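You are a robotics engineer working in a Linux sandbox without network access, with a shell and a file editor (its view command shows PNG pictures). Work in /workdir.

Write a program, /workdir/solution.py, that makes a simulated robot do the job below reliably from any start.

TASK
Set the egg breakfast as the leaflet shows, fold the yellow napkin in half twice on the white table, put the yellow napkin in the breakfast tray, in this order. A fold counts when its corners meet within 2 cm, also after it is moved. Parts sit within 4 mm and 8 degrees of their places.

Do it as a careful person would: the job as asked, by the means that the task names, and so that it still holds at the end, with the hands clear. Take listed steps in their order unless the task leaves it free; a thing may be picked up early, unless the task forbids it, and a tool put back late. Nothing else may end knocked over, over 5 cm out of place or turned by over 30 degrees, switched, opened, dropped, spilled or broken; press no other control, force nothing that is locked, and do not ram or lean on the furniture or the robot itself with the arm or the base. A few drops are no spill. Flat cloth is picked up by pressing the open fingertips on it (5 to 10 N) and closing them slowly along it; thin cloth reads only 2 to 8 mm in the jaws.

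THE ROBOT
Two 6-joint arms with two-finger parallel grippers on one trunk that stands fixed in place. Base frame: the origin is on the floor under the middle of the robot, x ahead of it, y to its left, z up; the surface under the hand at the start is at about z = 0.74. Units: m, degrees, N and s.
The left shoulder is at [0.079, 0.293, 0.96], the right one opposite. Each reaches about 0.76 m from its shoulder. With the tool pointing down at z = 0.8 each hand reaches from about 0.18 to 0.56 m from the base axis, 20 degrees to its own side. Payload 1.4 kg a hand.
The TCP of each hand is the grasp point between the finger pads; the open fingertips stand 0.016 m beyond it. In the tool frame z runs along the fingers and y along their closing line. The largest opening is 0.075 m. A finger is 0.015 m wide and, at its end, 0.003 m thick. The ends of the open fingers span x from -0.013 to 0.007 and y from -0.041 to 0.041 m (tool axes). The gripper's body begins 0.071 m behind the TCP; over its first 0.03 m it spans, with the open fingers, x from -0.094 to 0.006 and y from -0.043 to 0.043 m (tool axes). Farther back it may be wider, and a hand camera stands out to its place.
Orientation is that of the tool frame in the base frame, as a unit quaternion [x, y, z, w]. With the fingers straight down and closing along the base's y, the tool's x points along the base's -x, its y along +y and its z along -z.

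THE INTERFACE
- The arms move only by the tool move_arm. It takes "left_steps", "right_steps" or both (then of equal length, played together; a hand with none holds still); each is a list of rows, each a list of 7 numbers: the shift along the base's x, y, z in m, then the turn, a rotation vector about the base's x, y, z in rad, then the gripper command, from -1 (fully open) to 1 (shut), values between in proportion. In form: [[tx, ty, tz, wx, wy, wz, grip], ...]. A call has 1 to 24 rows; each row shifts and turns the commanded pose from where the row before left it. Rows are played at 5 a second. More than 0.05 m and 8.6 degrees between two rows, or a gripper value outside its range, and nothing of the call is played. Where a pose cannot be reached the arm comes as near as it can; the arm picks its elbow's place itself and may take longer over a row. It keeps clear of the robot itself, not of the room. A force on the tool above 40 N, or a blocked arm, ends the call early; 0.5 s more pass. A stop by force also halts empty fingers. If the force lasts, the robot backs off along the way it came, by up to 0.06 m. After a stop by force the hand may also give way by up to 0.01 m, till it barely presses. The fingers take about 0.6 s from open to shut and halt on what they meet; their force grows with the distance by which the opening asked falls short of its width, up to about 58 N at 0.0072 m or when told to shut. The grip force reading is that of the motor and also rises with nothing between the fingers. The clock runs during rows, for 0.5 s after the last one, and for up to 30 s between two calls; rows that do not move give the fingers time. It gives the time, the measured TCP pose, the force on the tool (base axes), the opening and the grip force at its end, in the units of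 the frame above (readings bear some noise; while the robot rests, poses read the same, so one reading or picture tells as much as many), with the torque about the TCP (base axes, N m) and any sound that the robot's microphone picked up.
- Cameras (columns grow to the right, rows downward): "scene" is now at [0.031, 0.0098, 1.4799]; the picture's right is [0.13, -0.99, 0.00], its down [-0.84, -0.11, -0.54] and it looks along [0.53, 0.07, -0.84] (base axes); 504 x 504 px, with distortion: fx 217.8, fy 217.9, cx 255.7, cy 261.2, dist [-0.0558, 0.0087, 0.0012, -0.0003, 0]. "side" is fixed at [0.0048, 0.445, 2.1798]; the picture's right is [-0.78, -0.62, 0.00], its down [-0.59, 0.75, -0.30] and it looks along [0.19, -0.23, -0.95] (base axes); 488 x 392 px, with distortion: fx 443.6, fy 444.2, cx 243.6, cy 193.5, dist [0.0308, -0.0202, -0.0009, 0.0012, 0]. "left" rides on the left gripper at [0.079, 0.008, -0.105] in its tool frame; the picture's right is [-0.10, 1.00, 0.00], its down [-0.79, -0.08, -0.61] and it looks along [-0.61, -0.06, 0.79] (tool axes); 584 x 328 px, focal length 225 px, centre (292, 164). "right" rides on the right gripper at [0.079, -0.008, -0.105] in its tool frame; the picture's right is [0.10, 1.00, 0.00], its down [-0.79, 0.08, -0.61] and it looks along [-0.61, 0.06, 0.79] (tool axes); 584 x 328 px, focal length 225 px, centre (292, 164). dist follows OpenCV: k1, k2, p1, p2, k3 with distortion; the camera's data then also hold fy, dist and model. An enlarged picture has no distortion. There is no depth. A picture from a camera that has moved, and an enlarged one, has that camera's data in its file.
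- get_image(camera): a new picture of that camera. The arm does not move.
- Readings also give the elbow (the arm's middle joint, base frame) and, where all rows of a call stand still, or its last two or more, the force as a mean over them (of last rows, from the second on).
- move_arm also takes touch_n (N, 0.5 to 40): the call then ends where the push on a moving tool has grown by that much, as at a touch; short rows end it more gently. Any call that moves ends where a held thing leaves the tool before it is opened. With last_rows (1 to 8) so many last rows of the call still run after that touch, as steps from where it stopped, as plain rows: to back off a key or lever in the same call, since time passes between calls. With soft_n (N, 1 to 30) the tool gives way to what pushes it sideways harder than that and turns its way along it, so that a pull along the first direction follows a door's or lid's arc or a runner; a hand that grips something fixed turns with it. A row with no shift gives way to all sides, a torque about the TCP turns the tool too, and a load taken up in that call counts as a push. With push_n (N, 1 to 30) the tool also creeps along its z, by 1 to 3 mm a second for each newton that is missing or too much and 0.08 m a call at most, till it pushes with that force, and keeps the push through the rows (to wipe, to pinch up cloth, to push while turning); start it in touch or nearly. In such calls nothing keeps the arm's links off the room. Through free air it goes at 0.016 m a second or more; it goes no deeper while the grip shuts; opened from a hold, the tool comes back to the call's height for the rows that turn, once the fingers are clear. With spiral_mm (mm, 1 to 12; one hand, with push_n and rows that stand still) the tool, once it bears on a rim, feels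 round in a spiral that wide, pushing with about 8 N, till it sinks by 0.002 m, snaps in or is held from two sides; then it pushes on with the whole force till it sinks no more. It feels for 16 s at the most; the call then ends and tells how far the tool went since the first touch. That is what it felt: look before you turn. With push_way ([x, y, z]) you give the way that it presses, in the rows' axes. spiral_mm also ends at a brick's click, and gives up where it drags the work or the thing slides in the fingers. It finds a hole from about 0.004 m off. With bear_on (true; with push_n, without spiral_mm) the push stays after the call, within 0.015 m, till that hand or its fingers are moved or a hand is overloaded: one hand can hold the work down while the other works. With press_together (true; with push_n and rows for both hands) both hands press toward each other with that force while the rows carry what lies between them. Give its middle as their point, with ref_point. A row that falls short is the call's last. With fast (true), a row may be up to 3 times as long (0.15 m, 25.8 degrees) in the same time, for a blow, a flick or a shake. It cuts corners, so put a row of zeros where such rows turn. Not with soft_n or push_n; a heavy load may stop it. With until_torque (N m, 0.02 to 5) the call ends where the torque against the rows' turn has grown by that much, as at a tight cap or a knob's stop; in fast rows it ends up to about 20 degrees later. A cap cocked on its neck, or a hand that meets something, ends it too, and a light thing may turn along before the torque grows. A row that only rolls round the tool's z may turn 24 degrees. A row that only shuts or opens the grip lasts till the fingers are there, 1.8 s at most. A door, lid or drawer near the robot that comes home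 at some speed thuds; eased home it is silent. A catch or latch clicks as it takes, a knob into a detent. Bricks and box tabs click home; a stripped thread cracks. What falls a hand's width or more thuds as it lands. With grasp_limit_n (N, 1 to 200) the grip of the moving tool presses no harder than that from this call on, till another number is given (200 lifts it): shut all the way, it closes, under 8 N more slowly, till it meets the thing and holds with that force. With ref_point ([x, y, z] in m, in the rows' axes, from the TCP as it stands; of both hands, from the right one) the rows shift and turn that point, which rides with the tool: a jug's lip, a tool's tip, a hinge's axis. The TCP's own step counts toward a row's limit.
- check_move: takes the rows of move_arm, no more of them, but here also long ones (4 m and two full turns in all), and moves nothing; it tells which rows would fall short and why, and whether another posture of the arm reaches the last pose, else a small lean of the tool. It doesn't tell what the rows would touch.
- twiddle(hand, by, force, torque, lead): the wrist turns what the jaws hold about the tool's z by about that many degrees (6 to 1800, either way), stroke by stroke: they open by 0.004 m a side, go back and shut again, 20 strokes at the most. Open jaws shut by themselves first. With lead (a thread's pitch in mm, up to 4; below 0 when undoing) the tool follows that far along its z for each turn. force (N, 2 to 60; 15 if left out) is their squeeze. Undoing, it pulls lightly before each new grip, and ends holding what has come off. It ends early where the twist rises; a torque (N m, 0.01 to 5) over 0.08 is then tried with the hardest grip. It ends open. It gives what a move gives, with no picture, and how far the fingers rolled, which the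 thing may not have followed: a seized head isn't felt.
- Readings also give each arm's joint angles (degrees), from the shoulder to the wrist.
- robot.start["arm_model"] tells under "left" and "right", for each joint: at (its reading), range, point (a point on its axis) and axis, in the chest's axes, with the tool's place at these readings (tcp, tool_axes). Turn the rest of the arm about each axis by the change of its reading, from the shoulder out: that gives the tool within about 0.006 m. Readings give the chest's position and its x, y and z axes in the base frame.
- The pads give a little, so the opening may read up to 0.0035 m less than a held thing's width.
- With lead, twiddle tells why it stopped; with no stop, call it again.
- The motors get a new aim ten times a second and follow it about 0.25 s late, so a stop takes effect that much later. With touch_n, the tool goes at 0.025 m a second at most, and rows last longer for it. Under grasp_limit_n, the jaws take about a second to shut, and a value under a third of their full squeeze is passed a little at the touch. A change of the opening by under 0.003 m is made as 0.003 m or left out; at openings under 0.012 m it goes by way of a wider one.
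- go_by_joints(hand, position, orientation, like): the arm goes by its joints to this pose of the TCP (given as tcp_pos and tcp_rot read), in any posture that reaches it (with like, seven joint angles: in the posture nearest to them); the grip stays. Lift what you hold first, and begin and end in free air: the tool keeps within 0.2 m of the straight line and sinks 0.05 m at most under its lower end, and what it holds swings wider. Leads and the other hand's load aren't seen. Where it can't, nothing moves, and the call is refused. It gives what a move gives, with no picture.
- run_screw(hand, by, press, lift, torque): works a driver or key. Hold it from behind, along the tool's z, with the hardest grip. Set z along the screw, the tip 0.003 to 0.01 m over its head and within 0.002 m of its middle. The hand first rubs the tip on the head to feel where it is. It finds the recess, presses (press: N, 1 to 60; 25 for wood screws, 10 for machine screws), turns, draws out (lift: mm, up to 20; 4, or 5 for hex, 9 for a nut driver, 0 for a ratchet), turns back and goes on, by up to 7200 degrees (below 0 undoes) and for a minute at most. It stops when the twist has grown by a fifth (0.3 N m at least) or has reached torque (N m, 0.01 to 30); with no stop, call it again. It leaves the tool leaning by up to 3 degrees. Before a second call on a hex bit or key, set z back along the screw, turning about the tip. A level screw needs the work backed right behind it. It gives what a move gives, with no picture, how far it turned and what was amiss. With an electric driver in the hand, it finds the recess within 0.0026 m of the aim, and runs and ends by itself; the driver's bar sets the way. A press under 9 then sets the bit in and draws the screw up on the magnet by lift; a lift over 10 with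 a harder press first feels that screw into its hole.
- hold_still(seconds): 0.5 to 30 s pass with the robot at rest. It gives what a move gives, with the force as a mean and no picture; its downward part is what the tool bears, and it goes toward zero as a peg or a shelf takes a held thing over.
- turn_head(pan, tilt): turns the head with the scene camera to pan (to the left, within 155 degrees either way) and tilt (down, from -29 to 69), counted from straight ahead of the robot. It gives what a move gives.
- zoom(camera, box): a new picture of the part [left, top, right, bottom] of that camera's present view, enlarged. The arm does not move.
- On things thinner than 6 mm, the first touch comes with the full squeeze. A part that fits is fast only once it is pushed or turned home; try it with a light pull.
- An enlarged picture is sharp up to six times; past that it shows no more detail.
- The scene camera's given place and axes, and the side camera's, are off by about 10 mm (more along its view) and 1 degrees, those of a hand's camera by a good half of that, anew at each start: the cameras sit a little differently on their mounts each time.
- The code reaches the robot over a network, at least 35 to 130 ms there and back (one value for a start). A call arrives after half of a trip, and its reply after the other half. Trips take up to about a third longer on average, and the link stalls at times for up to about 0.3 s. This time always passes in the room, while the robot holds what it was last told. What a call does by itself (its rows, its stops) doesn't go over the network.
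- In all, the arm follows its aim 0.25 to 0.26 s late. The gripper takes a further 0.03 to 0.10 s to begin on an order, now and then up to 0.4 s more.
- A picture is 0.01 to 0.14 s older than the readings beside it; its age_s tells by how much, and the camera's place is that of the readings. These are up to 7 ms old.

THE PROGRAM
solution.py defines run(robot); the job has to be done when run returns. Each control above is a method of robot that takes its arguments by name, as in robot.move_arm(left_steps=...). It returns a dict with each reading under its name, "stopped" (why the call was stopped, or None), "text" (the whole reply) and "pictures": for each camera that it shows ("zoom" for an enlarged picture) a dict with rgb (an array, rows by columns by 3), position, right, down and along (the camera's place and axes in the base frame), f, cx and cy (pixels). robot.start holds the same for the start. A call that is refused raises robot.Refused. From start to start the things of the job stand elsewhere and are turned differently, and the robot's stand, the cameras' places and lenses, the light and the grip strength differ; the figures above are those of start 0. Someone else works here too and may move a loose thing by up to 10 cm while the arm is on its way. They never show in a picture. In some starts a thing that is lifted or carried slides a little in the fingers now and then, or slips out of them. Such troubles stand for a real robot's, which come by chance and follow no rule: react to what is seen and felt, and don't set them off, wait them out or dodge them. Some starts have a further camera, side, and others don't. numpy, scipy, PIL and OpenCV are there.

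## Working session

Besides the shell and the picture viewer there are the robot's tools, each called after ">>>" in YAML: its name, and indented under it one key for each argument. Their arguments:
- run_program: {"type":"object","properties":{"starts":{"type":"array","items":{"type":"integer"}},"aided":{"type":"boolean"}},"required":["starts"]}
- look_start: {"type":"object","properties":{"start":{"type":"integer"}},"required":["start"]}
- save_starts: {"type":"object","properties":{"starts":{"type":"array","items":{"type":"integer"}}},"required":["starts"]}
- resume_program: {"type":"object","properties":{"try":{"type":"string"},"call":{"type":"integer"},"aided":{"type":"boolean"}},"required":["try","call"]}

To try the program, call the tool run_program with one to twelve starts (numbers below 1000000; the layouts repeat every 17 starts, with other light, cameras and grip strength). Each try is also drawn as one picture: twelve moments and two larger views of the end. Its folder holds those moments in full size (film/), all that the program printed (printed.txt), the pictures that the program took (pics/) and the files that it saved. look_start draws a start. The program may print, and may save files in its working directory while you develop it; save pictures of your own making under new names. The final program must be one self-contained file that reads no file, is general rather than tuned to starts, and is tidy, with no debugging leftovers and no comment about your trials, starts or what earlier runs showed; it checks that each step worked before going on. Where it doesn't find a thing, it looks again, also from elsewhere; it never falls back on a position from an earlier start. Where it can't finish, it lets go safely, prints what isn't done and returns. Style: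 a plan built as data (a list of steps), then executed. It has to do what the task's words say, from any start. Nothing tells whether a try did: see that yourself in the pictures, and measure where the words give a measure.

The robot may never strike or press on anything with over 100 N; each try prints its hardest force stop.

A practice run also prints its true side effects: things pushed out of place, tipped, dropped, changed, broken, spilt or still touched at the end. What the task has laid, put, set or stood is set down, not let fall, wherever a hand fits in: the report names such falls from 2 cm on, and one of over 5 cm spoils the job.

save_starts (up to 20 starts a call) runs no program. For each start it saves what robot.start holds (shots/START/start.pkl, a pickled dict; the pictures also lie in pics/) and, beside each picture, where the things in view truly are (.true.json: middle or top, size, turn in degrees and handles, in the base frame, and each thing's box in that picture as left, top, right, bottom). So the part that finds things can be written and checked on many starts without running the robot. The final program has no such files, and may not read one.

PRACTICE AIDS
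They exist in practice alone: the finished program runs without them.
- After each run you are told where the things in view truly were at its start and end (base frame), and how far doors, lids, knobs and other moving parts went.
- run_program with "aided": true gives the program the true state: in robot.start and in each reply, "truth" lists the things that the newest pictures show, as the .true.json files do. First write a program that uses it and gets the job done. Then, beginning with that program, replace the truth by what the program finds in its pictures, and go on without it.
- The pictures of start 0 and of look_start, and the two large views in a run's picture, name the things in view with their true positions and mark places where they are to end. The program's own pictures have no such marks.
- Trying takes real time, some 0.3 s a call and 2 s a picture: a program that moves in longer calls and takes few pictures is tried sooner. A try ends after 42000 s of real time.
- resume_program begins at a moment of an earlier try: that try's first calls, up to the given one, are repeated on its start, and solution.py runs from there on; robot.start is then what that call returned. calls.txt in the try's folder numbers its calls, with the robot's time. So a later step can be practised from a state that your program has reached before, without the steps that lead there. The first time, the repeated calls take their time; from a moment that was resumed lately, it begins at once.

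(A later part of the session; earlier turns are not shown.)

```bash
cd /workdir; cat src/p9c*.py
```

```text
# ---------------------------------------------------------------- folding the napkin

def swerve(levers, paths):
    """How far the flat napkin turns as a fingertip draws it along each of some paths.

    Points are complex numbers, and the levers run from the napkin's middle to the fingertip.
    """
    turns, gyration = 0, 0.135
    for step in np.diff(paths, axis=0):
        turns = turns + (np.conj(levers * np.exp(1j * turns)) * step).imag / (gyration ** 2 + np.abs(levers) ** 2)
    return turns


def complex_of(point):
    return point[0] + 1j * point[1]


class Bite:
    """How a corner is drawn over the table's left edge and gripped there (mm).

    These are the cloth's thickness, how far the corner juts out, and how far from the near hem the fingers take it.
    The drawing finger, which points that far below level (degrees), presses `ahead` of the near hem and `inward` along it.
    """

    def __init__(self, thickness, overhang, tail, ahead, inward, pitch=32, gain=1.0):
        self.thickness, self.overhang, self.tail = thickness * MM, overhang * MM, tail * MM
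        self.ahead, self.inward, self.pitch, self.gain = ahead * MM, inward * MM, pitch, gain

    def spot(self, corner, along):
        return on_table(corner + self.ahead * np.cross(along, Z) - self.inward * along, self.thickness)


SHEET, STRIP, PACKET = Bite(2, 25, 21, 60, 52, gain=1.07), Bite(4, 26, 26, 55, 50), Bite(8, 34, 12, 48, 48, pitch=40)


class Folder:
    """Folds the napkin and lays it in the tray.

    Cloth is taken by its faces: the left hand grips what has been drawn over the table's left edge, and the right hand
    grips the hem that the left hand has raised.  Corners are counted anticlockwise from the far right one.
    """
    SAIL = unit([0.145, 0.11, 0.275])

    def __init__(self, cell):
        self.cell, self.body, self.belief, self.hands = cell, cell.body, cell.belief, Hands(cell)
        self.left, self.right = self.body.arms
        self.width, self.length, self.yaw = 0.0, 0.0, 90 * DEG

    # ---- seeing

    def outline(self, arm=None, height=MM, around=None):
        """The napkin as a hand or, with no arm, the head sees it; the head looks to the left of the tray by default."""
        if arm:
            return Outline(self.belief.look(arm, around), self.cell.whites[arm.side], height)
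        y = self.belief.tray[1, 3]
        picture = self.belief.look(None, box(0.18, 0.75, y + 0.08, y + 0.62) if around is None else around)
        for arm in self.body.arms:
            for centre, radius in zip(*arm.spheres(arm.pose, arm.gap)):
                picture.block(np.tile(centre, (3, 1)), radius * picture.scale(centre))
        return Outline(picture, self.cell.whites['scene'], height)

    def survey(self, height=MM, yaw=0.0):
        """The napkin's outline and corners, seen with the arms out of the way, and with the head turned if need be."""
        self.cell.park(*self.body.arms)
        for pan in (None, 25, 0):
            if pan is not None:
                self.body.turn_head(pan, 57)
            with suppress(Trouble):
                outline = self.outline(None, height, None if pan is None else box(0.18, 0.8, -0.3, 0.65))
                return outline, outline.square(yaw)
        raise Trouble('the napkin is not to be seen')

    def measure(self):
        """The corners of the flat napkin, of which the tray may hide the first."""
        corners = self.survey()[1]
        corners[0] = corners[1] + corners[3] - corners[2]
        width, length = map(norm, sides(corners))
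        if abs(norm(corners[2] - corners[0]) - norm(corners[3] - corners[1])) > 0.06 or min(width, length) < 0.3:
            raise Trouble('the napkin does not lie flat')
        self.width, self.length = max(self.width, width), max(self.length, length)
        return corners

    def strip(self):
        return self.folded(self.width, self.length / 2, 2 * MM)

    def packet(self):
        return self.folded(self.width / 2, self.length / 2, 3 * MM, self.yaw)

    def folded(self, width, length, height, yaw=0.0):
        """The corners of the napkin, which should have been folded to about this size."""
        corners = self.survey(height, yaw)[1]
        if np.abs(np.linalg.norm(sides(corners), axis=1) - [width, length]).max() > 0.045:
            raise Trouble('the fold has not come out square')
        return corners

    def corner(self, arm, near, ways, reach, height=2 * MM):
        """A corner on the table as a hand or the head sees it, or where it is expected if it is hidden."""
        with suppress(Trouble):
            return on_table(self.outline(arm, height).corner(near, ways, reach))
        return near

    def jutting(self, near, along, bite):
        """The corner by the table's edge as if it didn't droop, seen from the left hand straight above the edge."""
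        arm, edge = self.left, self.cell.left
        above = on_table(near) + np.array([36 - 90 * max(along[0], 0), -14, 57]) * MM
        self.cell.travel({arm: self.hands.posture(arm, above, slanted(-47, 40), (15, 25, 10))}, {arm: 0})
        outline = self.outline(arm, bite.thickness / 2)
        (x, y), close = outline.points[:, :2].T, outline.around(near, 0.07)
        hem = outline.outermost(close & (np.abs(y - min(edge, near[1]) + 13 * MM) < 9 * MM), np.cross(Z, along))
        tip = outline.outermost(close & (np.abs(x - hem[0] - 0.02) < 0.02), Y)
        return on_table(hem + along * (tip[1] + 0.08 * max(tip[1] - edge, 0) - hem[1]) / along[1])

    def holds(self, arm):
        return 0.3 * MM < arm.gap < 14 * MM

    def insist(self, *arms):
        if not all(map(self.holds, arms)):
            raise Trouble('the napkin has slipped out')

    # ---- moving it over the table

    def free(self):
        """Draws the napkin out from under the tray if that stands on it, while the right hand lifts the tray's rim."""
        for _ in range(3):
            corners = self.measure()
            hem = corners[0] + np.linspace(0, 1, 30)[:, None] * (corners[3] - corners[0])
            gap = (np.abs(apply(inv(self.belief.tray), hem)[:, :2]) - TRAY.HALF).max(1).min()
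            if gap > 3 * MM:
                return
            rim, spot = self.lift_rim(), on_table(corners.mean(0) + 0.11 * Y, SHEET.thickness)
            try:
                self.haul([spot, spot + (18 * MM - gap) * Y])
            finally:
                self.lower_rim(rim)
            self.cell.find_tray()
        raise Trouble('the tray stands on the napkin')

    def lift_rim(self):
        """Tips the tray a little by its left wall.  Returns the tool's pose for setting it down."""
        arm, tray, opening = self.right, self.belief.tray, 35 * MM
        out = tray[:3, 0] * np.sign(tray[1, 0])
        ahead = np.cross(out, Z)
        rim = tray[:3, 3] + (TRAY.HALF[0] - TRAY.WALL / 2) * out - 0.01 * ahead + 11 * MM * Z
        T = self.hands.posture(arm, rim, pointing(heading(ahead), 20 * DEG), (5, 40, 2), [0.06 * Z], opening=opening, room=2 * MM)
        self.cell.travel({arm: shifted(T, 0.06 * Z)}, {arm: opening})
        self.body.move({arm: arm.line(shifted(T, 0.025 * Z), 0.07)}, rest=1)
        self.body.settle({arm: arm.target}, MM, 2)
        self.body.move({arm: arm.line(T, 0.05)}, rest=1)
        self.body.grip(arm, 0, 4)
        self.body.grip(arm, 0, 2)
        if abs(arm.gap - TRAY.WALL) < 6 * MM:
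            tipped = nudge(np.r_[0, 0, 0, 3.6 * DEG * ahead], tray[:3, 3] - TRAY.HALF[0] * out) @ T
            self.body.move({arm: arm.line(tipped, 0.04)}, rest=2, free=False, pushes=[2 * Z])
        return T

    def lower_rim(self, T):
        arm = self.right
        self.body.move({arm: arm.line(T, 0.04)}, rest=1, free=False)
        self.body.grip(arm, 35 * MM, 3)
        self.body.move({arm: arm.line(shifted(T, 0.06 * Z), 0.07)}, free=False)
        self.cell.park(*self.body.arms)

    def haul(self, points):
        wish = pointing(heading(points[len(points) // 2] - self.left.base))
        self.hands.drag(self.left, points, wish, (25, 15, 60), 7)

    @property
    def nearest(self):
        """How near to the robot the left hand can grip at the table's edge."""
        return 0.345 if self.cell.left < 0.388 else 0.325

    @property
    def tray_side(self):
        """How far to the left the tray reaches."""
        return apply(self.belief.tray, TRAY.HALF[0] * np.array([X, -X]))[:, 1].max()

    def bring(self):
        """Draws the flat napkin to where both hands can take its near hem.  Returns its corners."""
        for attempt in range(4):
            corners = self.measure()
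            spot = complex_of(SHEET.spot(corners[2], unit(sides(corners)[0])))
            path = spot + np.linspace(0, 1j, 12) * (self.cell.left + SHEET.overhang - corners[2, 1]) / SHEET.gain
            later = path[-1] + (complex_of(corners.T) - spot) * np.exp(1j * swerve(spot - complex_of(corners.mean(0)), path))
            misses = [(self.nearest - later[2].real) / (6 * MM), (0.316 - later[3].real) / (6 * MM), (later[2].real - 0.38) / 0.02,
                      abs(np.angle(later[1] - later[2]) + 3 * DEG) / (7 * DEG)]
            course = self.course(corners)
            if max(misses) < 1 + 0.8 * attempt or norm(course[-1] - course[0]) < 8 * MM:
                return corners
            self.haul(course)
        raise Trouble('the napkin cannot be brought within reach')

    def course(self, corners):
        """The fingertip's way that brings the flat napkin beside the table's edge, and turns it square as it trails."""
        corner, left, far = map(complex_of, (corners[2], *sides(corners)))
        u, v, bulge = (grid.ravel() for grid in np.meshgrid(*[np.linspace(0.1, 0.9, 12)] * 2, np.linspace(-0.16, 0.16, 5)))
        spots, levers = corner - u * left + v * far, (0.5 - u) * left + (v - 0.5) * far
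        goal = np.clip(corner.real, self.nearest, 0.36) + 1j * (self.cell.left - 0.02)
        shares, turns = np.linspace(0, 1, 25)[:, None], 4 * DEG - np.angle(far)
        for _ in range(2):
            ways = goal + (spots - corner) * np.exp(1j * turns) - spots
            paths = spots + shares * ways * (1 + 4j * bulge * (1 - shares))
            turns = swerve(levers, paths)
        lacks = [np.abs(turns + np.angle(far) - 4 * DEG) / (4 * DEG), np.abs(bulge) / 0.12,
                 (paths.imag.max(0) - self.cell.left + 0.023) / 0.002, (max(self.cell.near + 0.03, 0.265) - paths.real.min(0)) / 0.005,
                 (0.07 - (np.conj(levers) * ways).real / np.abs(ways)) / 0.05,
                 (np.abs(paths - complex_of(self.left.base)).max(0) - 0.5) / 0.04]
        best = paths[::4, (np.maximum(lacks, 0) ** 2).sum(0).argmin()]
        return [np.array([point.real, point.imag, TABLE + SHEET.thickness]) for point in best]

    # ---- taking it at the table's edge

    def by_edge(self, x):
        """Gives the open left hand's pose at the table's edge, for a height of the lower fingertip and a share of the way out."""
        point, out = np.array([x, self.cell.left + 9 * MM, TABLE + 6 * MM]), np.array([-0.03, 0.05, 0])
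        R = self.hands.posture(self.left, point, slanted(-47, 27), (15, 25, 10), [out - 0.015 * Z, out + 0.06 * Z], opening=OPEN)[:3, :3]
        return lambda height, share=0.0: opened(held_at(on_table(point + share * out, height), R, END), OPEN)

    def reach_under(self, at, height):
        """Brings the open left hand down beside the table, and near to its edge."""
        arm = self.left
        self.cell.travel({arm: at(0.03, 1)}, {arm: OPEN})
        self.body.move(through({arm: [arm.target, at(height, 1), at(height, 0.4)]}, 0.08), rest=1)
        self.body.settle({arm: arm.target}, 2 * MM, 1)

    def find_edges(self):
        """Sees where the table ends beside the napkin, and has the left hand feel exactly where that is."""
        outline, corners = self.survey()
        start, white = on_table(corners[2] + 0.02 * X - 0.02 * Y), self.cell.whites['scene']
        self.cell.left = table_edge(outline.picture, white, start, Y, 0.35 * X)
        self.cell.near = -table_edge(outline.picture, white, start, -X, -0.35 * Y)
        self.cell.backdrop.pose[0, 3] = max(self.cell.backdrop.pose[0, 3], corners[:, 0].max() + 0.02)
        arm, at = self.left, self.by_edge(self.nearest + 0.035)
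        self.reach_under(at, -0.02)
        spot = self.hands.touch(arm, at(-0.02), Y, self.cell.left, 3, 8 * MM)
        felt = apply(arm.pose, spot)[1]
        self.cell.left = np.clip(self.cell.left, felt - 15 * MM, felt + 5 * MM)
        self.belief.feel(arm, spot, Y, self.cell.left)
        self.body.move(through({arm: [arm.pose, at(-0.02, 1), at(0.03, 1)]}, 0.08), free=False)

    def present(self, corner, along, bite):
        """Draws the cloth until a corner juts over the table's edge, and returns where that corner is.

        The near hem runs `along` to the corner.
        """
        for attempt in range(5):
            lack = self.cell.left + bite.overhang - corner[1]
            if abs(lack) > (4 + attempt) * MM:
                spot = bite.spot(corner, along)
                points = [spot, spot + lack / bite.gain * Y]
                corner = corner + bite.gain * self.hands.drag(self.left, points, slanted(-48, bite.pitch), (15, 25, 10), 4.5)
            elif attempt:
                return corner
            corner = self.jutting(corner, along, bite)
        raise Trouble("the napkin cannot be drawn over the table's edge")

    def grip(self, corner, bite):
        """Raises the lower finger under the jutting cloth, and shuts the upper one on it.  Tells whether that holds it."""
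        arm, at, low = self.left, self.by_edge(corner[0] + bite.tail), -bite.overhang - 8 * MM
        self.reach_under(at, low)
        for gap in np.array([5, 10, 15]) * MM:
            under = against(at(low), OPEN, Y, self.cell.left + gap)
            up = shifted(under, (6 * MM - low) * Z)
            self.body.move({arm: arm.line(under, 0.05) + [under] + arm.line(up, 0.05, under)}, rest=1, free=False)
            if up[2, 3] - arm.pose[2, 3] < 14 * MM:
                openings, shut = np.linspace(OPEN, 0, 7), opened(shifted(up, 2 * MM * Z), -OPEN)
                self.body.move({arm: [opened(shut, opening) for opening in openings[1:]]}, {arm: openings}, rest=3, free=False)
                if self.holds(arm):
                    return True
                break
        self.body.grip(arm, 0.05, 2)
        self.hands.draw({arm: [0.03 * Y, 0.045 * Y + 0.08 * Z]})
        return False

    def take(self, find, bite):
        """Takes the cloth with the left hand by the third of the corners that `find` gives.  Returns where they all lay then."""
        for _ in range(3):
            corners = on_table(find())
            with suppress(Trouble):
                corner = self.present(corners[2], unit(corners[2] - corners[3]), bite)
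                if self.grip(corner, bite):
                    return corners + corner - corners[2]
        raise Trouble('the napkin cannot be gripped')

    # ---- the first fold
< truncated lines 287-334 >
        def wish(ahead, turned):
            return rot((36 + 109 * turned) * DEG * ahead) @ slanted(-45, 0), (15, 20, 25)

        touched, q = self.hands.probe(arm, spot, *wish(X, 1))
        corner, other = self.take(self.strip, STRIP)[2:]
        other = self.corner(None, other, (-X, -Y), 0.06)
        along, start = unit(corner - other), on_table(fingertips(arm.pose))
        ahead = np.cross(along, Z)
        hold = (start - corner) @ ahead * ahead - (start - corner) @ along * along
        span = norm(other + hold - start)
        self.belief.feel(arm, touched, Z, spot[2], q)

        def key(back, height, turned):
            return {arm: (other + hold + (back - 2 * MM) * along + height * Z, *wish(ahead, turned))}

        def sight(reach):
            return self.corner(arm, other, (-ahead, -along), reach, 3 * MM)

        other = other + 2 * MM * ahead - 5 * MM * along
        way = [key(0.97 * span, 0.04, 0.1), key(0.78 * span, 0.112, 0.3), key(0.48 * span, 0.172, 0.55)]
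        for _ in range(2):
            self.hands.glide(way + [key(0.085, 0.158, 0.68), key(0.046, 0.123, 0.8)], 0.085, rest=1)
            self.insist(arm)
            other = sight(0.04)
            self.hands.glide([key(0.02, 0.074, 0.95)], 0.07, rest=1)
            other = sight(0.035)
            self.hands.glide([key(0.006, 0.04, 1)], 0.06, rest=1)
            before, other = other, sight(0.03)
            if norm(other - before) < 7 * MM:
                break
            other = other + (other - before) / 2
            way = [key(0.025, 0.08, 0.95), key(0.05, 0.13, 0.8)]
        self.hands.glide([key(0.001, 0.026, 1), key(0, 0.016, 1)], 0.04, rest=1)
        room = np.clip((other[1] - self.tray_side - 0.01) / 0.04, 0, 1)
        out = unit(-room * along - (1 - 0.65 * room) * ahead)
        self.body.play({arm: [arm.aim] * 3}, {arm: [12 * MM]})
        self.hands.draw({arm: [0.01 * out + 0.004 * Z, 0.046 * out + 0.008 * Z, 0.052 * out + 0.06 * Z]})
        Corner(self, self.packet()[2], unit(ahead + along)).tidy()

    # ---- into the tray

    def turn_packet(self):
        """Turns the packet until its loose corners point over the table's edge.  Returns its corners, those third."""
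        goal = -20 * DEG
        for attempt in range(4):
            corners = self.packet()
            lack = goal - heading(corners[0] - corners[2]) - 45 * DEG
            if abs(lack) < (15 + 5 * attempt) * DEG:
                return corners
            middle, lever = on_table(corners.mean(0), PACKET.thickness), unit(corners[2] - corners[0])
            self.hands.wheel(self.left, middle + 0.055 * lever, middle - 0.082 * lever, lack)
            self.yaw = goal
        raise Trouble('the folded napkin cannot be turned')

    def put_in_tray(self):
        """Lifts the packet by its four loose corners, and lays it on the tray's bed from the opposite corner on."""
        corners, arm, tray = self.take(self.turn_packet, PACKET), self.left, self.belief.tray
        start, way, diagonal = fingertips(arm.target), unit(corners[0] - corners[2]), np.hypot(self.width, self.length) / 2
        hang, skew = diagonal - (start - corners[2]) @ way, wrap(heading(arm.target[:3, 2]) - heading(way)) / DEG
        across = level(wrap(4 * heading(tray[:3, 0])) / 4 - 45 * DEG)
        far = apply(tray, TRAY.BED) + (diagonal / 2 + 0.004) * across

        def key(point, way, pitch=45):
            return {arm: (point, rot(heading(way) * Z) @ rot(pitch * DEG * Y) @ slanted(skew, 0), (40, 12, 15))}

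        def over(back, height, pitch=45):
            return key(far - back * across + height * Z, across, pitch)

        self.hands.glide([key(start + out * way + up * Z, way, pitch) for out, up, pitch in
                          ((0.005, 0.04, 32), (0.04, 0.125, 42), (0.1, hang + 0.005, 45), (0.12, hang + 0.05, 45))], 0.09, rest=2)
        self.insist(arm)
        back = next((back for back in np.arange(0.004, 0.07, 0.005) if arm.margin(held_at(
            far - back * across + (hang + 0.03) * Z, slanted(heading(far - arm.base) / DEG, 12), END)) > 6 * DEG), 0.07)
        halfway = on_table((start + 0.12 * way + far - back * across) / 2, hang + 0.055)
        self.hands.glide([key(halfway, way + across), over(back, hang + 0.03)], 0.12, rest=3)
        self.hands.glide([over(back, hang - 0.005), over(max(back + 0.025, 0.042), hang - 0.035), over(0.102, hang - 0.095),
                          over(hang - 0.06, 0.07, 38), over(hang - 0.026, 0.04, 31), over(hang - 0.015, 0.026, 28)], 0.06, rest=1)
        self.insist(arm)
        self.body.move({arm: [opened(arm.target, opening * MM) for opening in (4, 8, 8)]}, {arm: [18 * MM]}, free=False)
        self.hands.draw({arm: [-0.012 * across + 0.006 * Z, -0.03 * across + 0.016 * Z, -0.04 * across + 0.07 * Z]})
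        Corner(self, far - (diagonal - 0.012) * across, across, TRAY.FLOOR).tidy(11 * MM)

    def check_tray(self):
        """Looks whether the folded napkin lies within the tray's bed."""
        self.cell.park(*self.body.arms)
        tray = self.belief.tray
        outline = self.outline(None, 0.015, apply(tray, box(-0.17, 0.17, -0.22, 0.15, 0, 0.02)))
        if np.abs(apply(inv(tray), outline.points) - TRAY.BED)[:, :2].max() > TRAY.HALF[0] + 0.015:
            raise Trouble('the napkin does not lie within the tray')

    def let_go(self):
        """Lowers what the hands still hold to the table, lets go of it and clears the hands away."""
        arms = [arm for arm in self.body.arms if arm.opening == 0 and self.holds(arm)]
        with suppress(Trouble):
            if arms:
                self.hands.draw({arm: [min(0, TABLE + 0.03 - fingertips(arm.target)[2]) * Z] for arm in arms})
                self.hands.open(arms, 0.03)
                self.hands.draw({arm: [0.06 * Z - 0.04 * arm.target[:3, 2]] for arm in arms})
        self.cell.park(*self.body.arms)


class Drape:
    """The first fold, from when both hands hold the near hem, each some way in from its corner.

    Places count from the middle of the lane's near end: `ahead` along it, and `left` across it.
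    """

    def __init__(self, folder, insets, tail):
        self.folder, self.hands, self.insets = folder, folder.hands, insets
        self.arms = left, right = folder.body.arms
        self.tails, self.short = {left: tail + 9 * MM, right: 22 * MM}, {left: 3 * MM, right: 8 * MM}
        edge, tray = folder.cell.left, folder.tray_side
        self.yaw, self.back = (4 * DEG, 0.068) if edge > 0.448 else (0.0, 0.088)
        self.ahead, self.left = level(self.yaw), level(self.yaw + np.pi / 2)
        middle = np.array([0.365, np.clip(tray + folder.width / 2 + 0.04, edge - 0.195, edge - 0.178), TABLE])
        self.corners = {arm: middle + arm.sign * folder.width / 2 * self.left for arm in self.arms}
        self.hem = unit(fingertips(left.target) - fingertips(right.target))
        self.skew = np.arcsin(self.hem @ right.target[:3, 2]) / DEG + 4

    def key(self, ahead, height, pitches, landing=False):
        """The held corners that far ahead of the lower ones and above them, with the hands pitched down by so many degrees.

        They stay a little short, since a top layer can be drawn on later, but not pushed back.
        """
        left, right = self.arms
        wishes = {left: (rot(pitches[0] * DEG * Y) @ slanted(-48, 27), (15, 20, 25)),
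                  right: (rot(pitches[1] * DEG * Y) @ slanted(self.skew, 0), (45, 6, 20))}
        return {arm: (self.corners[arm] + (ahead + self.tails[arm] + self.short[arm]) * self.ahead
                      + (height + (0.03 - self.tails[arm]) / 2) * Z
                      - arm.sign * (self.insets[arm] - (1 + 3.5 * landing) * MM) * self.left, rot(self.yaw * Z) @ wish, leeway)
                for arm, (wish, leeway) in wishes.items()}

    def hang(self, height):
        """Lifts the napkin clear of the table, keeping the hem just slack."""
        left, right = self.arms
        top = self.key(-self.back, height, (36, 25))
        starts, ends = (np.array(points) for points in ([fingertips(arm.target) for arm in self.arms], [top[arm][0] for arm in self.arms]))
        keys = []
        for share, up in ((0.12, 0.16), (0.35, 0.42), (0.6, 0.68), (0.82, 0.88)):
            hem = rot(share * between(self.hem, self.left)) @ self.hem
            middle = starts.mean(0) + [share * up, share, up] * (ends - starts).mean(0)
            half = ((1 - share) * norm(starts[0] - starts[1]) + share * norm(ends[0] - ends[1]) - 6 * MM) / 2
            ahead = unit(np.cross(hem, Z))
            frame = np.c_[ahead, hem, np.cross(ahead, hem)] @ rot((90 - 65 * share) * DEG * Y)
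            keys.append({left: (middle + half * hem, blend(left.target, pose(rotation=top[left][1]), share)[:3, :3], top[left][2]),
                         right: (middle - half * hem, frame @ slanted(self.skew, 0), top[right][2])})
        self.hands.glide(keys + [top], 0.11, rest=3)
        self.folder.insist(*self.arms)

    def see_inset(self, arm):
        """Sees how far the hanging napkin sticks out beside the fingers, on their camera's side."""
        with suppress(Trouble):
            x, y, _ = self.folder.outline(arm).in_tool(arm.pose, 12 * MM).T
            seen = x[(np.abs(y - 2 * MM) < 0.01) & (x < 0.1)].max(initial=0) - 6 * MM
            self.insets[arm] = np.clip(seen, self.insets[arm] - 0.012, self.insets[arm] + 0.012)

    def see_hem(self):
        """Sees where the lower corners have come to lie.  The right arm may hide its own."""
        left, right = self.arms
        with suppress(Trouble):
            outline = self.folder.outline(None, 2 * MM)
            self.corners[left] = on_table(outline.corner(self.corners[left], (-self.ahead, self.left), 0.07))
            way = (self.corners[right] - self.corners[left]) @ self.left * self.left
            self.corners[right] = on_table(outline.hem_end(self.corners[left], way, -self.ahead))
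            self.corners[right] = on_table(outline.corner(self.corners[right], (-self.ahead, -self.left), 0.04))

    def sight(self, reach):
        """Has each hand see the corner under it."""
        for arm in self.arms:
            self.corners[arm] = self.folder.corner(arm, self.corners[arm], (-self.ahead, arm.sign * self.left), reach, 3 * MM)

    def fold(self):
        (left, right), key, glide = self.arms, self.key, self.hands.glide
        hang = self.folder.length - 0.02
        self.hang(hang + 0.02)
        self.see_inset(right)
        glide([key(0.015 - self.back, hang - 0.008, (36, 25)), key(0.02, hang - 0.026, (40, 25)),
               key(0.07, hang - 0.052, (40, 23)), key(0.11, hang - 0.082, (40, 20)), key(0.143, 0.22, (40, 18))], 0.08)
        self.see_hem()
        glide([key(self.folder.length / 2 - 0.022, 0.18, (40, 15))], 0.07)
        self.see_hem()
        glide([key(0.102, 0.168, (36, 15)), key(0.037, 0.117, (25, 22)), key(0.012, 0.07, (14, 28))], 0.07, rest=1)
        self.folder.insist(*self.arms)
        self.sight(0.04)
        glide([key(0.004, 0.043, (4, 31), True)], 0.05, rest=1)
        self.sight(0.02)
        glide([key(0, 0.024, (0, 31), True), key(0, 0.015, (0, 31), True)], 0.04, rest=1)
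        self.release()

    def release(self):
        """Draws the fingers out from the corners."""
        left, right = self.arms
        for arm, up in ((right, 0.011), (left, 0.008)):
            self.hands.open([arm], 18 * MM)
            out = -unit(flat(arm.target[:3, 2]))
            self.hands.draw({arm: [0.034 * out + up * Z, 0.048 * out + 2 * up * Z, 0.052 * out + 0.06 * Z]})


class Corner:
    """Loose corners of the folded napkin that lie on one another, on a floor at some height, and the hand that evens them."""
    SPAN = 28 * MM

    def __init__(self, folder, tip, inward, floor=0.0):
        self.folder, self.hands, self.cell = folder, folder.hands, folder.cell
        self.tip, self.inward, self.floor = on_table(tip, floor), inward, floor
        self.arm, self.other = sorted(folder.body.arms, key=lambda arm: norm(arm.base - tip))

    def tidy(self, allowed=6 * MM):
        """Strokes the layers flat, and draws the top one on for as long as it falls short of the others by more than is allowed."""
        self.cell.park(self.other)
        with suppress(Trouble):
            self.smooth()
            for _ in range(4):
                shortfalls = self.shortfalls()
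                hem = int(shortfalls[1][0] > shortfalls[0][0])
                if shortfalls[hem][0] < allowed:
                    break
                self.draw_on(hem, *shortfalls[hem])

    def look(self, reach=0.025):
        outline = self.folder.outline(self.arm, self.floor + 2 * MM)
        self.tip = outline.corner(self.tip, [rot(turn * DEG * Z) @ -self.inward for turn in (45, -45)], reach)
        return outline

    def shortfalls(self):
        return self.look().shortfalls(self.tip, self.inward)

    def hover(self, point, wish, leeway, opening=0.0):
        """Brings the hand over a point, and returns its pose there on the floor."""
        arm, needs = self.arm, dict(opening=opening, room=4 * MM)
        T = self.hands.posture(arm, on_table(point, self.floor), wish, leeway, [0.06 * Z], **needs)
        if self.hands.crowding(arm, T, **needs) > 4 or norm(rotvec(wish.T @ T[:3, :3]) / np.radians(leeway)) > 2.5:
            raise Trouble("the napkin's corner is out of reach")
        self.cell.travel({arm: shifted(T, 0.06 * Z)}, {arm: opening})
        return T

    def smooth(self):
        """Strokes the layers flat, from within."""
        arm = self.arm
        T = self.hover(self.tip + 0.03 * self.inward, pointing(heading(self.tip - arm.base)), (12, 12, 60))
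        self.look(0.045)
        T = held_at(self.tip + 0.016 * self.inward + MM * Z, T[:3, :3], END)
        self.folder.body.move(through({arm: [arm.target, shifted(T, 0.035 * self.inward + 0.03 * Z), shifted(T, 0.012 * Z)]}, 0.06), free=False)
        try:
            self.hands.touch(arm, T, Z, fingertips(T)[2], 3)
        finally:
            self.hands.rise(arm)

    def draw_on(self, hem, lack, spot, way):
        """Draws the top layer towards a hem with one fingertip, while the other pins the layers that show there."""
        arm, opening = self.arm, min(lack, 0.02) + self.SPAN
        wish = max((pointing(heading(side * np.cross(Z, way))) for side in (1, -1)), key=lambda R: R[:, 0] @ (arm.base - spot))
        T = self.hover(spot + (opening / 2 + 4.5 * MM) * way, rot(3 * DEG * np.cross(way, Z)) @ wish, (3, 8, 8), opening)
        again, seen, _ = self.shortfalls()[hem]
        if again > lack / 2:
            travel = min((lack + again) / 2, 0.018) + 3 * MM
            openings = np.linspace(opening, opening - travel, 1 + round(travel / 0.005))[1:]
            try:
                self.hands.press(arm, shifted(T, flat(seen - spot)), 6)
                self.folder.body.play({arm: [arm.aim] * (len(openings) + 3)}, {arm: openings})
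            finally:
                self.hands.rise(arm)
```

```bash
cd /workdir; cat src/p9a*.py src/p9b*.py src/p7*.py | grep -vE '^\s*$'
```

```text
# ---------------------------------------------------------------- seeing the napkin and the table's edges
class Outline:
    """The napkin's silhouette in a picture, laid on the level plane at some height over the table.
    Its points are `open` where nothing borders on them that might hide more of the napkin.
    """
    STRIPES = 26.7, 37.2  # mm from the hems
    def __init__(self, picture, white, height):
        mask = (is_yellow(picture.channels - white) & (picture.blocked == 0)).astype(np.uint8)
        mask = cv2.morphologyEx(mask, cv2.MORPH_OPEN, np.ones((2, 2)))
        mask = cv2.morphologyEx(mask, cv2.MORPH_CLOSE, np.ones((9, 9)))
        contours = cv2.findContours(mask, cv2.RETR_EXTERNAL, cv2.CHAIN_APPROX_NONE)[0]
        least = 150 + 0.05 * max(map(cv2.contourArea, contours), default=0)
        contours = [contour[:, 0] for contour in contours if cv2.contourArea(contour) > least]
        if not contours:
            raise Trouble('the napkin is not to be seen')
        self.picture, self.pixels = picture, np.vstack(contours) - 0.5
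        self.points = picture.onto(self.pixels, TABLE + height)
        self.open = picture.shows(self.pixels[:, None] + 4 * np.array([[1, 0], [0, 1], [-1, 0], [0, -1]]), 0).all(1)
    def around(self, point, reach):
        return np.linalg.norm(self.points[:, :2] - point[:2], axis=1) < reach
    def outermost(self, among, way):
        """The point, among some, that lies farthest in a direction."""
        index = np.where(among, self.points @ way, -np.inf).argmax()
        if not (among & self.open)[index]:
            raise Trouble("the napkin's hem is not to be seen")
        return self.points[index]
    def corner(self, near, ways, reach):
        """The corner that bounds all layers in two directions, within reach of where it is expected."""
        tip = self.outermost(self.around(near, reach), sum(ways))
        offsets = self.points[self.around(tip, 14 * MM)] - tip
        if (offsets @ sum(ways)).max() > 0:
            raise Trouble("the napkin's corner is not where it should be")
        return tip + sum((offsets @ way).max() * way for way in ways)
    def hem_end(self, corner, way, outward):
        """Where the hem ends that runs from a corner about that way, judged by as much of it as is seen."""
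        points, along = [corner], unit(way)
        for share in np.arange(0.3, 1, 0.08):
            offsets = self.points - corner - share * way
            with suppress(Trouble):
                points.append(self.outermost((np.abs(offsets @ along) < 6 * MM) & (np.abs(offsets @ outward) < 0.06 * share + 0.01), outward))
        offsets = np.array(points[-5:]) - corner
        return corner + way + outward * (np.polyval(np.polyfit(offsets @ along, offsets @ outward, 1), norm(way)) if len(points) > 2 else 0)
    def square(self, yaw=0.0):
        """The corners of a rectangular outline, anticlockwise from the one on the far right when facing about yaw."""
        (x, y), _, angle = cv2.minAreaRect(self.points[:, :2].astype(np.float32))
        yaw += wrap(4 * (angle * DEG - yaw)) / 4
        ways = [level(yaw + k * np.pi / 2) for k in range(-1, 4)]
        return np.array([self.corner(np.array([x, y]), pair, 1.0) for pair in zip(ways, ways[1:])])
    def top_corner(self, tip, inward):
        """The top layer's corner near a tip of the outline, and the ways along its hems, both told by its stripes."""
        steps, depth, fits = np.arange(-14, 93) * MM, np.minimum(*np.meshgrid(np.arange(60), np.arange(60))), []
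        pattern = detail(sum(np.exp(-((depth - middle) / 2.5) ** 2) for middle in self.STRIPES))
        for turn in np.arange(-24, 25, 4):
            ways = np.array([rot((turn + side) * DEG * Z) @ inward for side in (45, -45)])
            points = lattice(tip + steps[:, None] * ways[0], steps[:, None] * ways[1]).reshape(len(steps), -1, 3)
            pixels = self.picture.project(points)
            pale = np.clip(detail(sample(self.picture.channels, pixels) @ [0, -1, 1]), -0.3, 0.3) * self.picture.shows(pixels)
            scores = cv2.matchTemplate(pale[18:, 18:], pattern[18:, 18:], cv2.TM_CCORR_NORMED)
            fits.append((scores.max(), points[np.unravel_index(scores.argmax(), scores.shape)], ways))
        score, corner, ways = max(fits, key=first)
        if score < 0.55:
            raise Trouble("the napkin's stripes are not to be seen")
        return corner, ways
    def shortfalls(self, tip, inward):
        """For both hems at a corner: how far the top layer falls short of the rest, a spot on their edge, and the way in from it."""
        corner, ways = self.top_corner(tip, inward)
        offsets, found = self.points[self.open & self.around(tip, 0.05)] - corner, []
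        for way, along in (ways, ways[::-1]):
            out, on = -offsets @ way, offsets @ along
            lack = (out - 0.15 * np.maximum(on, 0))[on < 0.025].max(initial=0)
            place = max(on[out > 0.6 * lack].min(initial=0.025), 0) + 7 * MM
            found.append((lack, corner + place * along - out[np.abs(on - place) < 3 * MM].max(initial=0) * way, way))
        return found
    def in_tool(self, T, depth):
        """The outline in the frame of a tool at T, laid on the plane that lies so far along the fingers."""
        eye = apply(inv(T), self.picture.eye)
        rays = np.c_[(self.pixels - self.picture.centre) / self.picture.f, np.ones(len(self.pixels))]
        rays = rays @ (inv(T) @ self.picture.pose)[:3, :3].T
        return eye + rays * (depth - eye[2]) / rays[:, 2:]
def detail(image):
    image = image.astype(np.float32)
    return image - cv2.GaussianBlur(image, (0, 0), 4)
def sides(corners):
    """The ways along a rectangle's near hem to the left and along its left hem away from the robot, at full length."""
    return (corners[1] + corners[2] - corners[0] - corners[3]) / 2, (corners[0] + corners[1] - corners[2] - corners[3]) / 2
def table_edge(picture, white, start, way, along):
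    """How far along `way` the white table ends, looking from the line that runs `along` from a point on it."""
    steps = np.arange(-0.02, 0.25, 0.5 * MM)
    points = lattice(start + np.linspace(0, 1, 80)[:, None] * along, steps[:, None] * way)
    pixels = picture.project(points).reshape(80, -1, 2)
    tint = cv2.GaussianBlur(sample(picture.channels, pixels) - white, (0, 0), 2)
    drop = (tint[:, :-8, 0] - tint[:, 8:, 0]) * picture.shows(pixels[:, 8:]) * (tint[:, :-8, 1] < 0.3) * (tint[:, 8:, 1] < 0.4)
    drop = np.clip(drop, -0.4, 0.4).mean(0)
    begin = np.argmax(drop >= min(0.12, drop.max()))
    return float(start @ way + steps[4 + begin + drop[begin:begin + 16].argmax()])
# ---------------------------------------------------------------- moves for handling cloth
END = np.array([1, 0, 16]) * MM
END_CORNERS = np.array([[6, 0, 16], [-5, 0, 16], [-13, 0, 8]]) * MM
def flat(v):
    return np.asarray(v) * [1, 1, 0]
def on_table(point, height=0.0):
    return flat(point) + (TABLE + height) * Z
def fingertips(T):
    return apply(T, END)
def slanted(yaw, pitch, roll=-90):
    """A tool rotation that points to a heading and that far below level, by default with one finger over the other (degrees)."""
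    return pointing(yaw * DEG, (90 - pitch) * DEG) @ rot(roll * DEG * Z)
def opened(T, opening):
    """The pose in which the lower finger stays where it is at T when the shut hand opens."""
    return shifted(T, np.sign(T[2, 1]) * T[:3, 1] * opening / 2)
def leading(T, gap, normal):
    """The fingertips' corner that first meets a face with this normal; at an upright face, that of the lower finger."""
    corners = lattice(END_CORNERS, np.outer([gap / 2, gap / 2 + 3 * MM, -gap / 2, -gap / 2 - 3 * MM], Y))
    if normal[2] == 0:
        corners = corners[apply(T, corners)[:, 2] < fingertips(T)[2]]
    return corners[(apply(T, corners) @ normal).argmin()]
def against(T, gap, normal, offset):
    """The pose, shifted along the normal, in which the fingertips just meet the plane with that normal and offset."""
    return shifted(T, (offset - apply(T, leading(T, gap, normal)) @ normal) * normal)
def through(keys, speed):
    """For each arm a path that eases its fingertips through its key poses, in step with the other's."""
    tips = {arm: [T @ pose(END) for T in poses] for arm, poses in keys.items()}
    lengths = np.max([[max(norm((B - A)[:3, 3]), 0.14 * norm(rotvec(B @ inv(A)))) for A, B in zip(poses, poses[1:])]
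                      for poses in tips.values()], axis=0)
    marks = np.r_[0, np.cumsum(lengths + 1e-6)]
    places = np.interp(eased(marks[-1], speed) * marks[-1], marks, np.arange(len(marks))) * (1 - 1e-9)
    return {arm: [blend(poses[int(u)], poses[int(u) + 1], u % 1) @ pose(-END) for u in places] for arm, poses in tips.items()}
class Hands:
    """Moves of the fingertips, in which the wrists give way as far as reach and room demand."""
    TURNS = np.array([v for v in lattice(*(np.outer([0, 1, -1], axis) for axis in (X, Y, Z))) if 0 < np.abs(v).sum() < 3])
    def __init__(self, cell):
        self.cell, self.body = cell, cell.body
    def crowding(self, arm, T, opening=4 * MM, others=(), room=8 * MM):
        """The cost of a pose for coming near the joints' limits, the robot's body, the things or the other arm."""
        lacks = [(7 * DEG - arm.margin(T)) / (1.5 * DEG), (12 * MM - arm.guard(T)) / (3 * MM),
                 (room - self.cell.clearance(arm, T, opening, touching=True)) / (2 * MM),
                 (35 * MM - self.cell.apart({**dict(others), arm: T}, opening)) / (8 * MM)]
        return (np.maximum(lacks, 0) ** 2).sum()
    def posture(self, arm, point, wish, leeway=(15, 15, 15), also=(), start=None, **needs):
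        """The pose with the fingertips at a point that keeps nearest to a wished rotation.
        The leeway is in degrees about the tool's axes.  The pose has to be possible `also` when shifted by some offsets.
        """
        def cost(x):
            T = held_at(point, wish @ rot(x), END)
            return ((x / np.radians(leeway)) ** 2).sum() + sum(self.crowding(arm, shifted(T, by), **needs) for by in (0, *also))
        starts = [np.zeros(3)] + ([] if start is None else [rotvec(wish.T @ start[:3, :3])])
        best, x = min(((cost(x), x) for x in starts), key=first)
        turns, step = unit(self.TURNS), 12 * DEG
        while step > DEG and best > 0:
            for k, turn in enumerate(turns):
                value = cost(x + step * turn)
                if value < best - 1e-3:
                    best, x, turns = value, x + step * turn, np.roll(turns, -k, 0)
                    break
            else:
                step /= 2
        return held_at(point, wish @ rot(x), END)
    def glide(self, keys, speed, rest=0, opening=4 * MM):
        """Takes fingertips through keys, each of which gives some arms a point, a wished rotation and its leeway."""
        poses = {arm: [arm.target] for arm in keys[0]}
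        for key in keys:
            for arm, wanted in key.items():
                latest = {other: path[-1] for other, path in poses.items()}
                poses[arm].append(self.posture(arm, *wanted, start=latest[arm], others=latest, opening=opening))
        if self.body.move(through(poses, speed), rest=rest, free=False)['stopped']:
            raise Trouble('a hand has met something')
    def draw(self, ways, speed=0.05):
        """Takes each of some hands through offsets from where it is, without turning it."""
        keys = [{arm: (fingertips(arm.target) + by, arm.target[:3, :3]) for arm, by in zip(ways, offsets)}
                for offsets in zip(*ways.values())]
        self.glide(keys, speed, opening=max(arm.opening for arm in ways))
    def open(self, arms, opening):
        """Opens hands by raising the upper finger."""
        self.body.move({arm: [opened(arm.target, share * opening) for share in (0.5, 1, 1)] for arm in arms},
                       {arm: [opening] for arm in arms}, free=False)
    def touch(self, arm, T, normal, offset, force=5, margin=0.0):
        """Feels, near the pose T and from a margin before it, for a face of the table.  Returns the tool's spot that meets it."""
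        T, push, share = against(T, arm.opening, normal, offset), -force * normal, 0
        for depth in np.arange(MM - margin, 20 * MM, 8 * MM):
            path = arm.line(shifted(T, -depth * normal), 0.035)
            shares = [share] * len(path) + ([1, 1] if share else [0.33, 0.66, 1, 1, 1])
            self.body.move({arm: path}, rest=len(shares) - len(path), free=False, pushes=np.outer(shares, push))
            unhindered, share = arm.true(arm.goal + arm.give(arm.goal, push), arm.errors), 1
            if (fingertips(arm.pose) - fingertips(unhindered)) @ normal > 4.5 * MM:
                return leading(arm.pose, arm.opening, normal)
        raise Trouble('the table is not to be felt')
    def probe(self, arm, point, wish, leeway):
        """Feels for the top at a point, in about the wished posture.  Returns the tool's spot and the motor angles at the touch."""
        T = self.posture(arm, point, wish, leeway, [0.07 * Z], room=14 * MM)
        self.cell.travel({arm: shifted(T, 0.07 * Z)}, {arm: 0})
        self.body.move({arm: arm.line(shifted(T, 0.03 * Z), 0.07)}, rest=1)
        touched = self.touch(arm, T, Z, point[2], 4, 12 * MM), arm.q
        self.body.move({arm: arm.line(shifted(T, 0.07 * Z), 0.07, arm.pose)}, free=False)
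        return touched
    def press(self, arm, T, force):
        """Lowers the fingertips from above a pose until they press on what lies there.  Returns the tool's spot that does."""
        low = shifted(T, 0.025 * Z)
        self.body.move({arm: arm.line(low, 0.07)}, rest=1)
        self.body.settle({arm: low}, 1.5 * MM, 2)
        return self.touch(arm, T, Z, fingertips(T)[2], force)
    def rise(self, arm):
        self.body.move({arm: arm.line(shifted(arm.pose, 0.06 * Z), 0.06, arm.pose)}, free=False)
    def stroke(self, arm, keys, force):
        """Presses the shut fingertips on cloth and slides them through key poses.  Returns how far they have gone."""
        height = fingertips(keys[0])[2]
        self.cell.travel({arm: shifted(keys[0], 0.065 * Z)}, {arm: 0})
        self.cell.belief.feel(arm, self.press(arm, keys[0], 5), Z, height)
        start = fingertips(arm.pose)
        path = [against(shifted(T, start - fingertips(keys[0])), 0, Z, height) for T in through({arm: keys}, 0.06)[arm]]
        steps = flat(np.diff([start, *map(fingertips, path)], axis=0))
        pushes = force * (0.25 * steps / np.maximum(np.linalg.norm(steps, axis=1, keepdims=True), MM) - Z)
        self.body.move({arm: path}, rest=2, free=False, pushes=pushes)
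        end = fingertips(arm.pose)
        top = self.posture(arm, end + 0.055 * Z, keys[-1][:3, :3])
        self.body.move({arm: [held_at(end + 0.055 * share * Z, blend(keys[-1], top, share ** 2)[:3, :3], END)
                              for share in (0.02, 0.08, 0.2, 0.45, 0.8, 1)]}, free=False)
        return flat(end - start)
    def drag(self, arm, points, wish, leeway, force):
        """Draws cloth along with the shut fingers, through points on its top.  Returns how far they have gone."""
        needs = dict(also=[0.06 * Z + 0.012 * unit(flat(points[-1] - arm.base))], room=12 * MM)
        start = self.posture(arm, points[0], wish, leeway, **needs)
        end = self.posture(arm, points[-1], start[:3, :3], **needs)
        start = self.posture(arm, points[0], end[:3, :3], **needs)
        points = [*points[:-1], points[-1] + 2 * MM * unit(points[-1] - points[-2])]
        keys = [held_at(point, blend(start, end, k / (len(points) - 1))[:3, :3], END) for k, point in enumerate(points)]
        return self.stroke(arm, keys, force)
    def wheel(self, arm, point, pivot, angle):
        """Turns cloth about a pivot, with the shut fingers pressed on a point of its top and turning along."""
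        shares, options = np.linspace(0, 1, 7), []
        points = [np.minimum(pivot + rot(share * angle * Z) @ (point - pivot), [2, self.cell.left - 0.03, 2]) for share in shares]
        for swing in (0, 15, -15, 30):
            middle = heading(points[3] - arm.base) + swing * DEG
            keys = [self.posture(arm, point, pointing(middle + (share - 0.5) * angle), (8, 25, 1), [0.05 * Z], room=12 * MM)
                    for point, share in zip(points, shares)]
            options.append((sum(self.crowding(arm, T, room=12 * MM) + 3 * (1 + T[2, 2]) for T in keys), keys))
            if options[-1][0] < 2:
                break
        self.stroke(arm, min(options, key=first)[1], 4.5)
# ---------------------------------------------------------------- the work cell
SAFE = TABLE + 0.14
class Thing:
    """A shape at a pose."""
    def __init__(self, shape, T):
        self.shape, self.pose = shape, T
    @property
    def middle(self):
        return apply(self.pose, self.shape.middle)
    @property
    def surface(self):
        return apply(self.pose, self.shape.surface)
    def distance(self, points):
        return self.shape.distance(apply(inv(self.pose), points))
class Cell:
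    """The robot together with what it knows of itself and of the tray."""
    VIEWS = [(0, 10, 0, 0.42), (35, 10, -15, 0.38), (-30, 25, 10, 0.34), (15, 18, 0, 0.33), (-15, 10, 5, 0.38), (0, 10, 0, 0.4)]
    def __init__(self, robot):
        self.body = Body(robot)
        self.belief = Belief(self.body)
        self.backdrop, self.whites = Thing(Backdrop(), None), {}
        self.things = [self.backdrop]
        self.near, self.left = 0.0, 1.0
    def clearance(self, arm, T, opening, without=(), touching=False, loaded=True, litter=0.0):
        """How far an arm with its tool at T stays from the tray, the things, and the table with `litter` that high on it.
        With `loaded`, what the hand holds counts too.  With `touching`, the fingers may touch the table and the tray's floor.
        """
        centres, radii = arm.spheres(T, opening)
        if arm.load and loaded:
            points = apply(T, arm.load.surface[::2])
            centres, radii = np.vstack([points, centres]), np.r_[np.zeros(len(points)), radii]
        wall, floor = TRAY.distances(apply(inv(self.belief.tray), centres))
        floor = np.minimum(floor, outside(centres, [self.near, -2, 0], [2, self.left, TABLE + litter]))
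        if touching:
            floor[-2 * len(arm.FINGER):] = 1
        gaps = [wall, floor] + [thing.distance(centres) for thing in self.things
                                if thing.pose is not None and thing not in without]
        return float((np.min(gaps, axis=0) - radii).min())
    def apart(self, poses, opening=OPEN):
        """How far the arms stay from each other; one with no pose given stays where it is."""
        (a, ra), (b, rb) = (arm.spheres(poses[arm] if arm in poses else arm.target, opening) for arm in self.body.arms)
        return float((np.linalg.norm(a[:, None] - b, axis=2) - ra[:, None] - rb).min())
    def travel(self, targets, openings=None, speed=0.18):
        """Swings tools to their targets, as high as it takes to pass all else."""
        paths = {}
        for arm, T in targets.items():
            if arm.margin(T) < 0:
                raise Trouble(f'the {arm.side} arm cannot reach there')
            def room(P):
                return min(self.clearance(arm, P, OPEN), arm.guard(P), self.apart({arm: P}))
            wanted = min(30 * MM, room(arm.target) - MM, room(T) - MM)
            options = [arm.sweep(T, speed, rise * DEG) for rise in (0, 6, 13, 22, 35)]
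            paths[arm] = max(options, key=lambda path: min(wanted, *map(room, path)))
        return self.body.move(paths, openings and {arm: [opening] for arm, opening in openings.items()}, rest=1)
    def park(self, *arms):
        """Swings arms to the sides, out of the scene camera's view of the table."""
        rests = {arm: np.radians([72 * arm.sign, 14, 82, 80, 0, 0]) for arm in arms}
        away = {arm: arm.forward(q) for arm, q in rests.items() if np.abs(arm.q - q).max() > 10 * DEG}
        if away:
            self.travel(away, speed=0.22)
    def find_tray(self):
        """Finds the tray anywhere on the table, with the head turned if need be."""
        belief = self.belief
        for pan in (None, 0, -25, 25):
            if pan is not None:
                self.body.turn_head(pan, 57)
            whole = belief.look(None, box(0.22, 0.72, -0.6, 0.45))
            self.whites['scene'], guess = whole.white(), tray_guess(whole)
            if guess is None:
                continue
            picture = self.tray_picture(guess)
            guess = Fit(TRAY, [picture], guess, spread(10 * MM, np.array([0.5, 0.5, 4]) * DEG), 12 * MM).pose
            both = [Fit(TRAY, [picture], guess @ pose(rotation=rot(turn * Z)), spread(2 * MM, DEG), 3 * MM)
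                    for turn in (0, np.pi)]
            belief.put_tray(max(both, key=lambda fit: fit.support).pose, 20 * MM)
            if belief.see_tray(None, [picture], 8 * MM, search=True, least=0.5):
                self.backdrop.pose = pose(belief.tray[:3, 3] + (TRAY.HALF[1] + 5 * MM) * X)
                return
        raise Trouble('the breakfast tray is not to be seen')
    def tray_picture(self, T):
        return self.belief.look(None, apply(T, box(-0.145, 0.145, -0.2, 0.2, 0, 0.02)))
    def tray_view(self, arm, turn, tilt, lean, distance):
        """A reachable pose, clear of the table, from which the hand's camera has the tray in view."""
        centre = self.belief.tray[:3, 3]
        outward = unit((centre - arm.base) * [1, 1, 0])
        R = pointing(heading(outward) + turn * DEG, tilt * DEG, lean * DEG)
        position = centre - R @ (arm.mount[:3, 3] + distance * unit([-0.35, 0, 1]))
        position[2] = max(position[2], SAFE)
        for back in np.arange(0, 0.4, 0.02):
            T = pose(position - back * outward, R)
            if arm.margin(T) > 4 * DEG:
                return T
        return None
    def calibrate(self, arm):
        """Learns the errors of an arm and of its camera from three good views of the tray."""
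        belief, good = self.belief, 0
        for view in self.VIEWS:
            T = self.tray_view(arm, *view)
            if T is None or good == 3:
                continue
            self.travel({arm: T})
            picture = belief.look(arm)
            self.whites.setdefault(arm.side, picture.white())
            belief.see_fingers(arm, picture)
            if not good and belief.see_tray(arm, [picture], 40 * MM, search=True, least=0.5):
                picture.pose = belief.camera(arm, belief.x)
            good += belief.see_tray(arm, [picture], 15 * MM, search=True, least=0.5) is not None
        self.park(arm)
        if not good:
            raise Trouble(f"the {arm.side} hand's camera cannot make out the tray")
        return good
```

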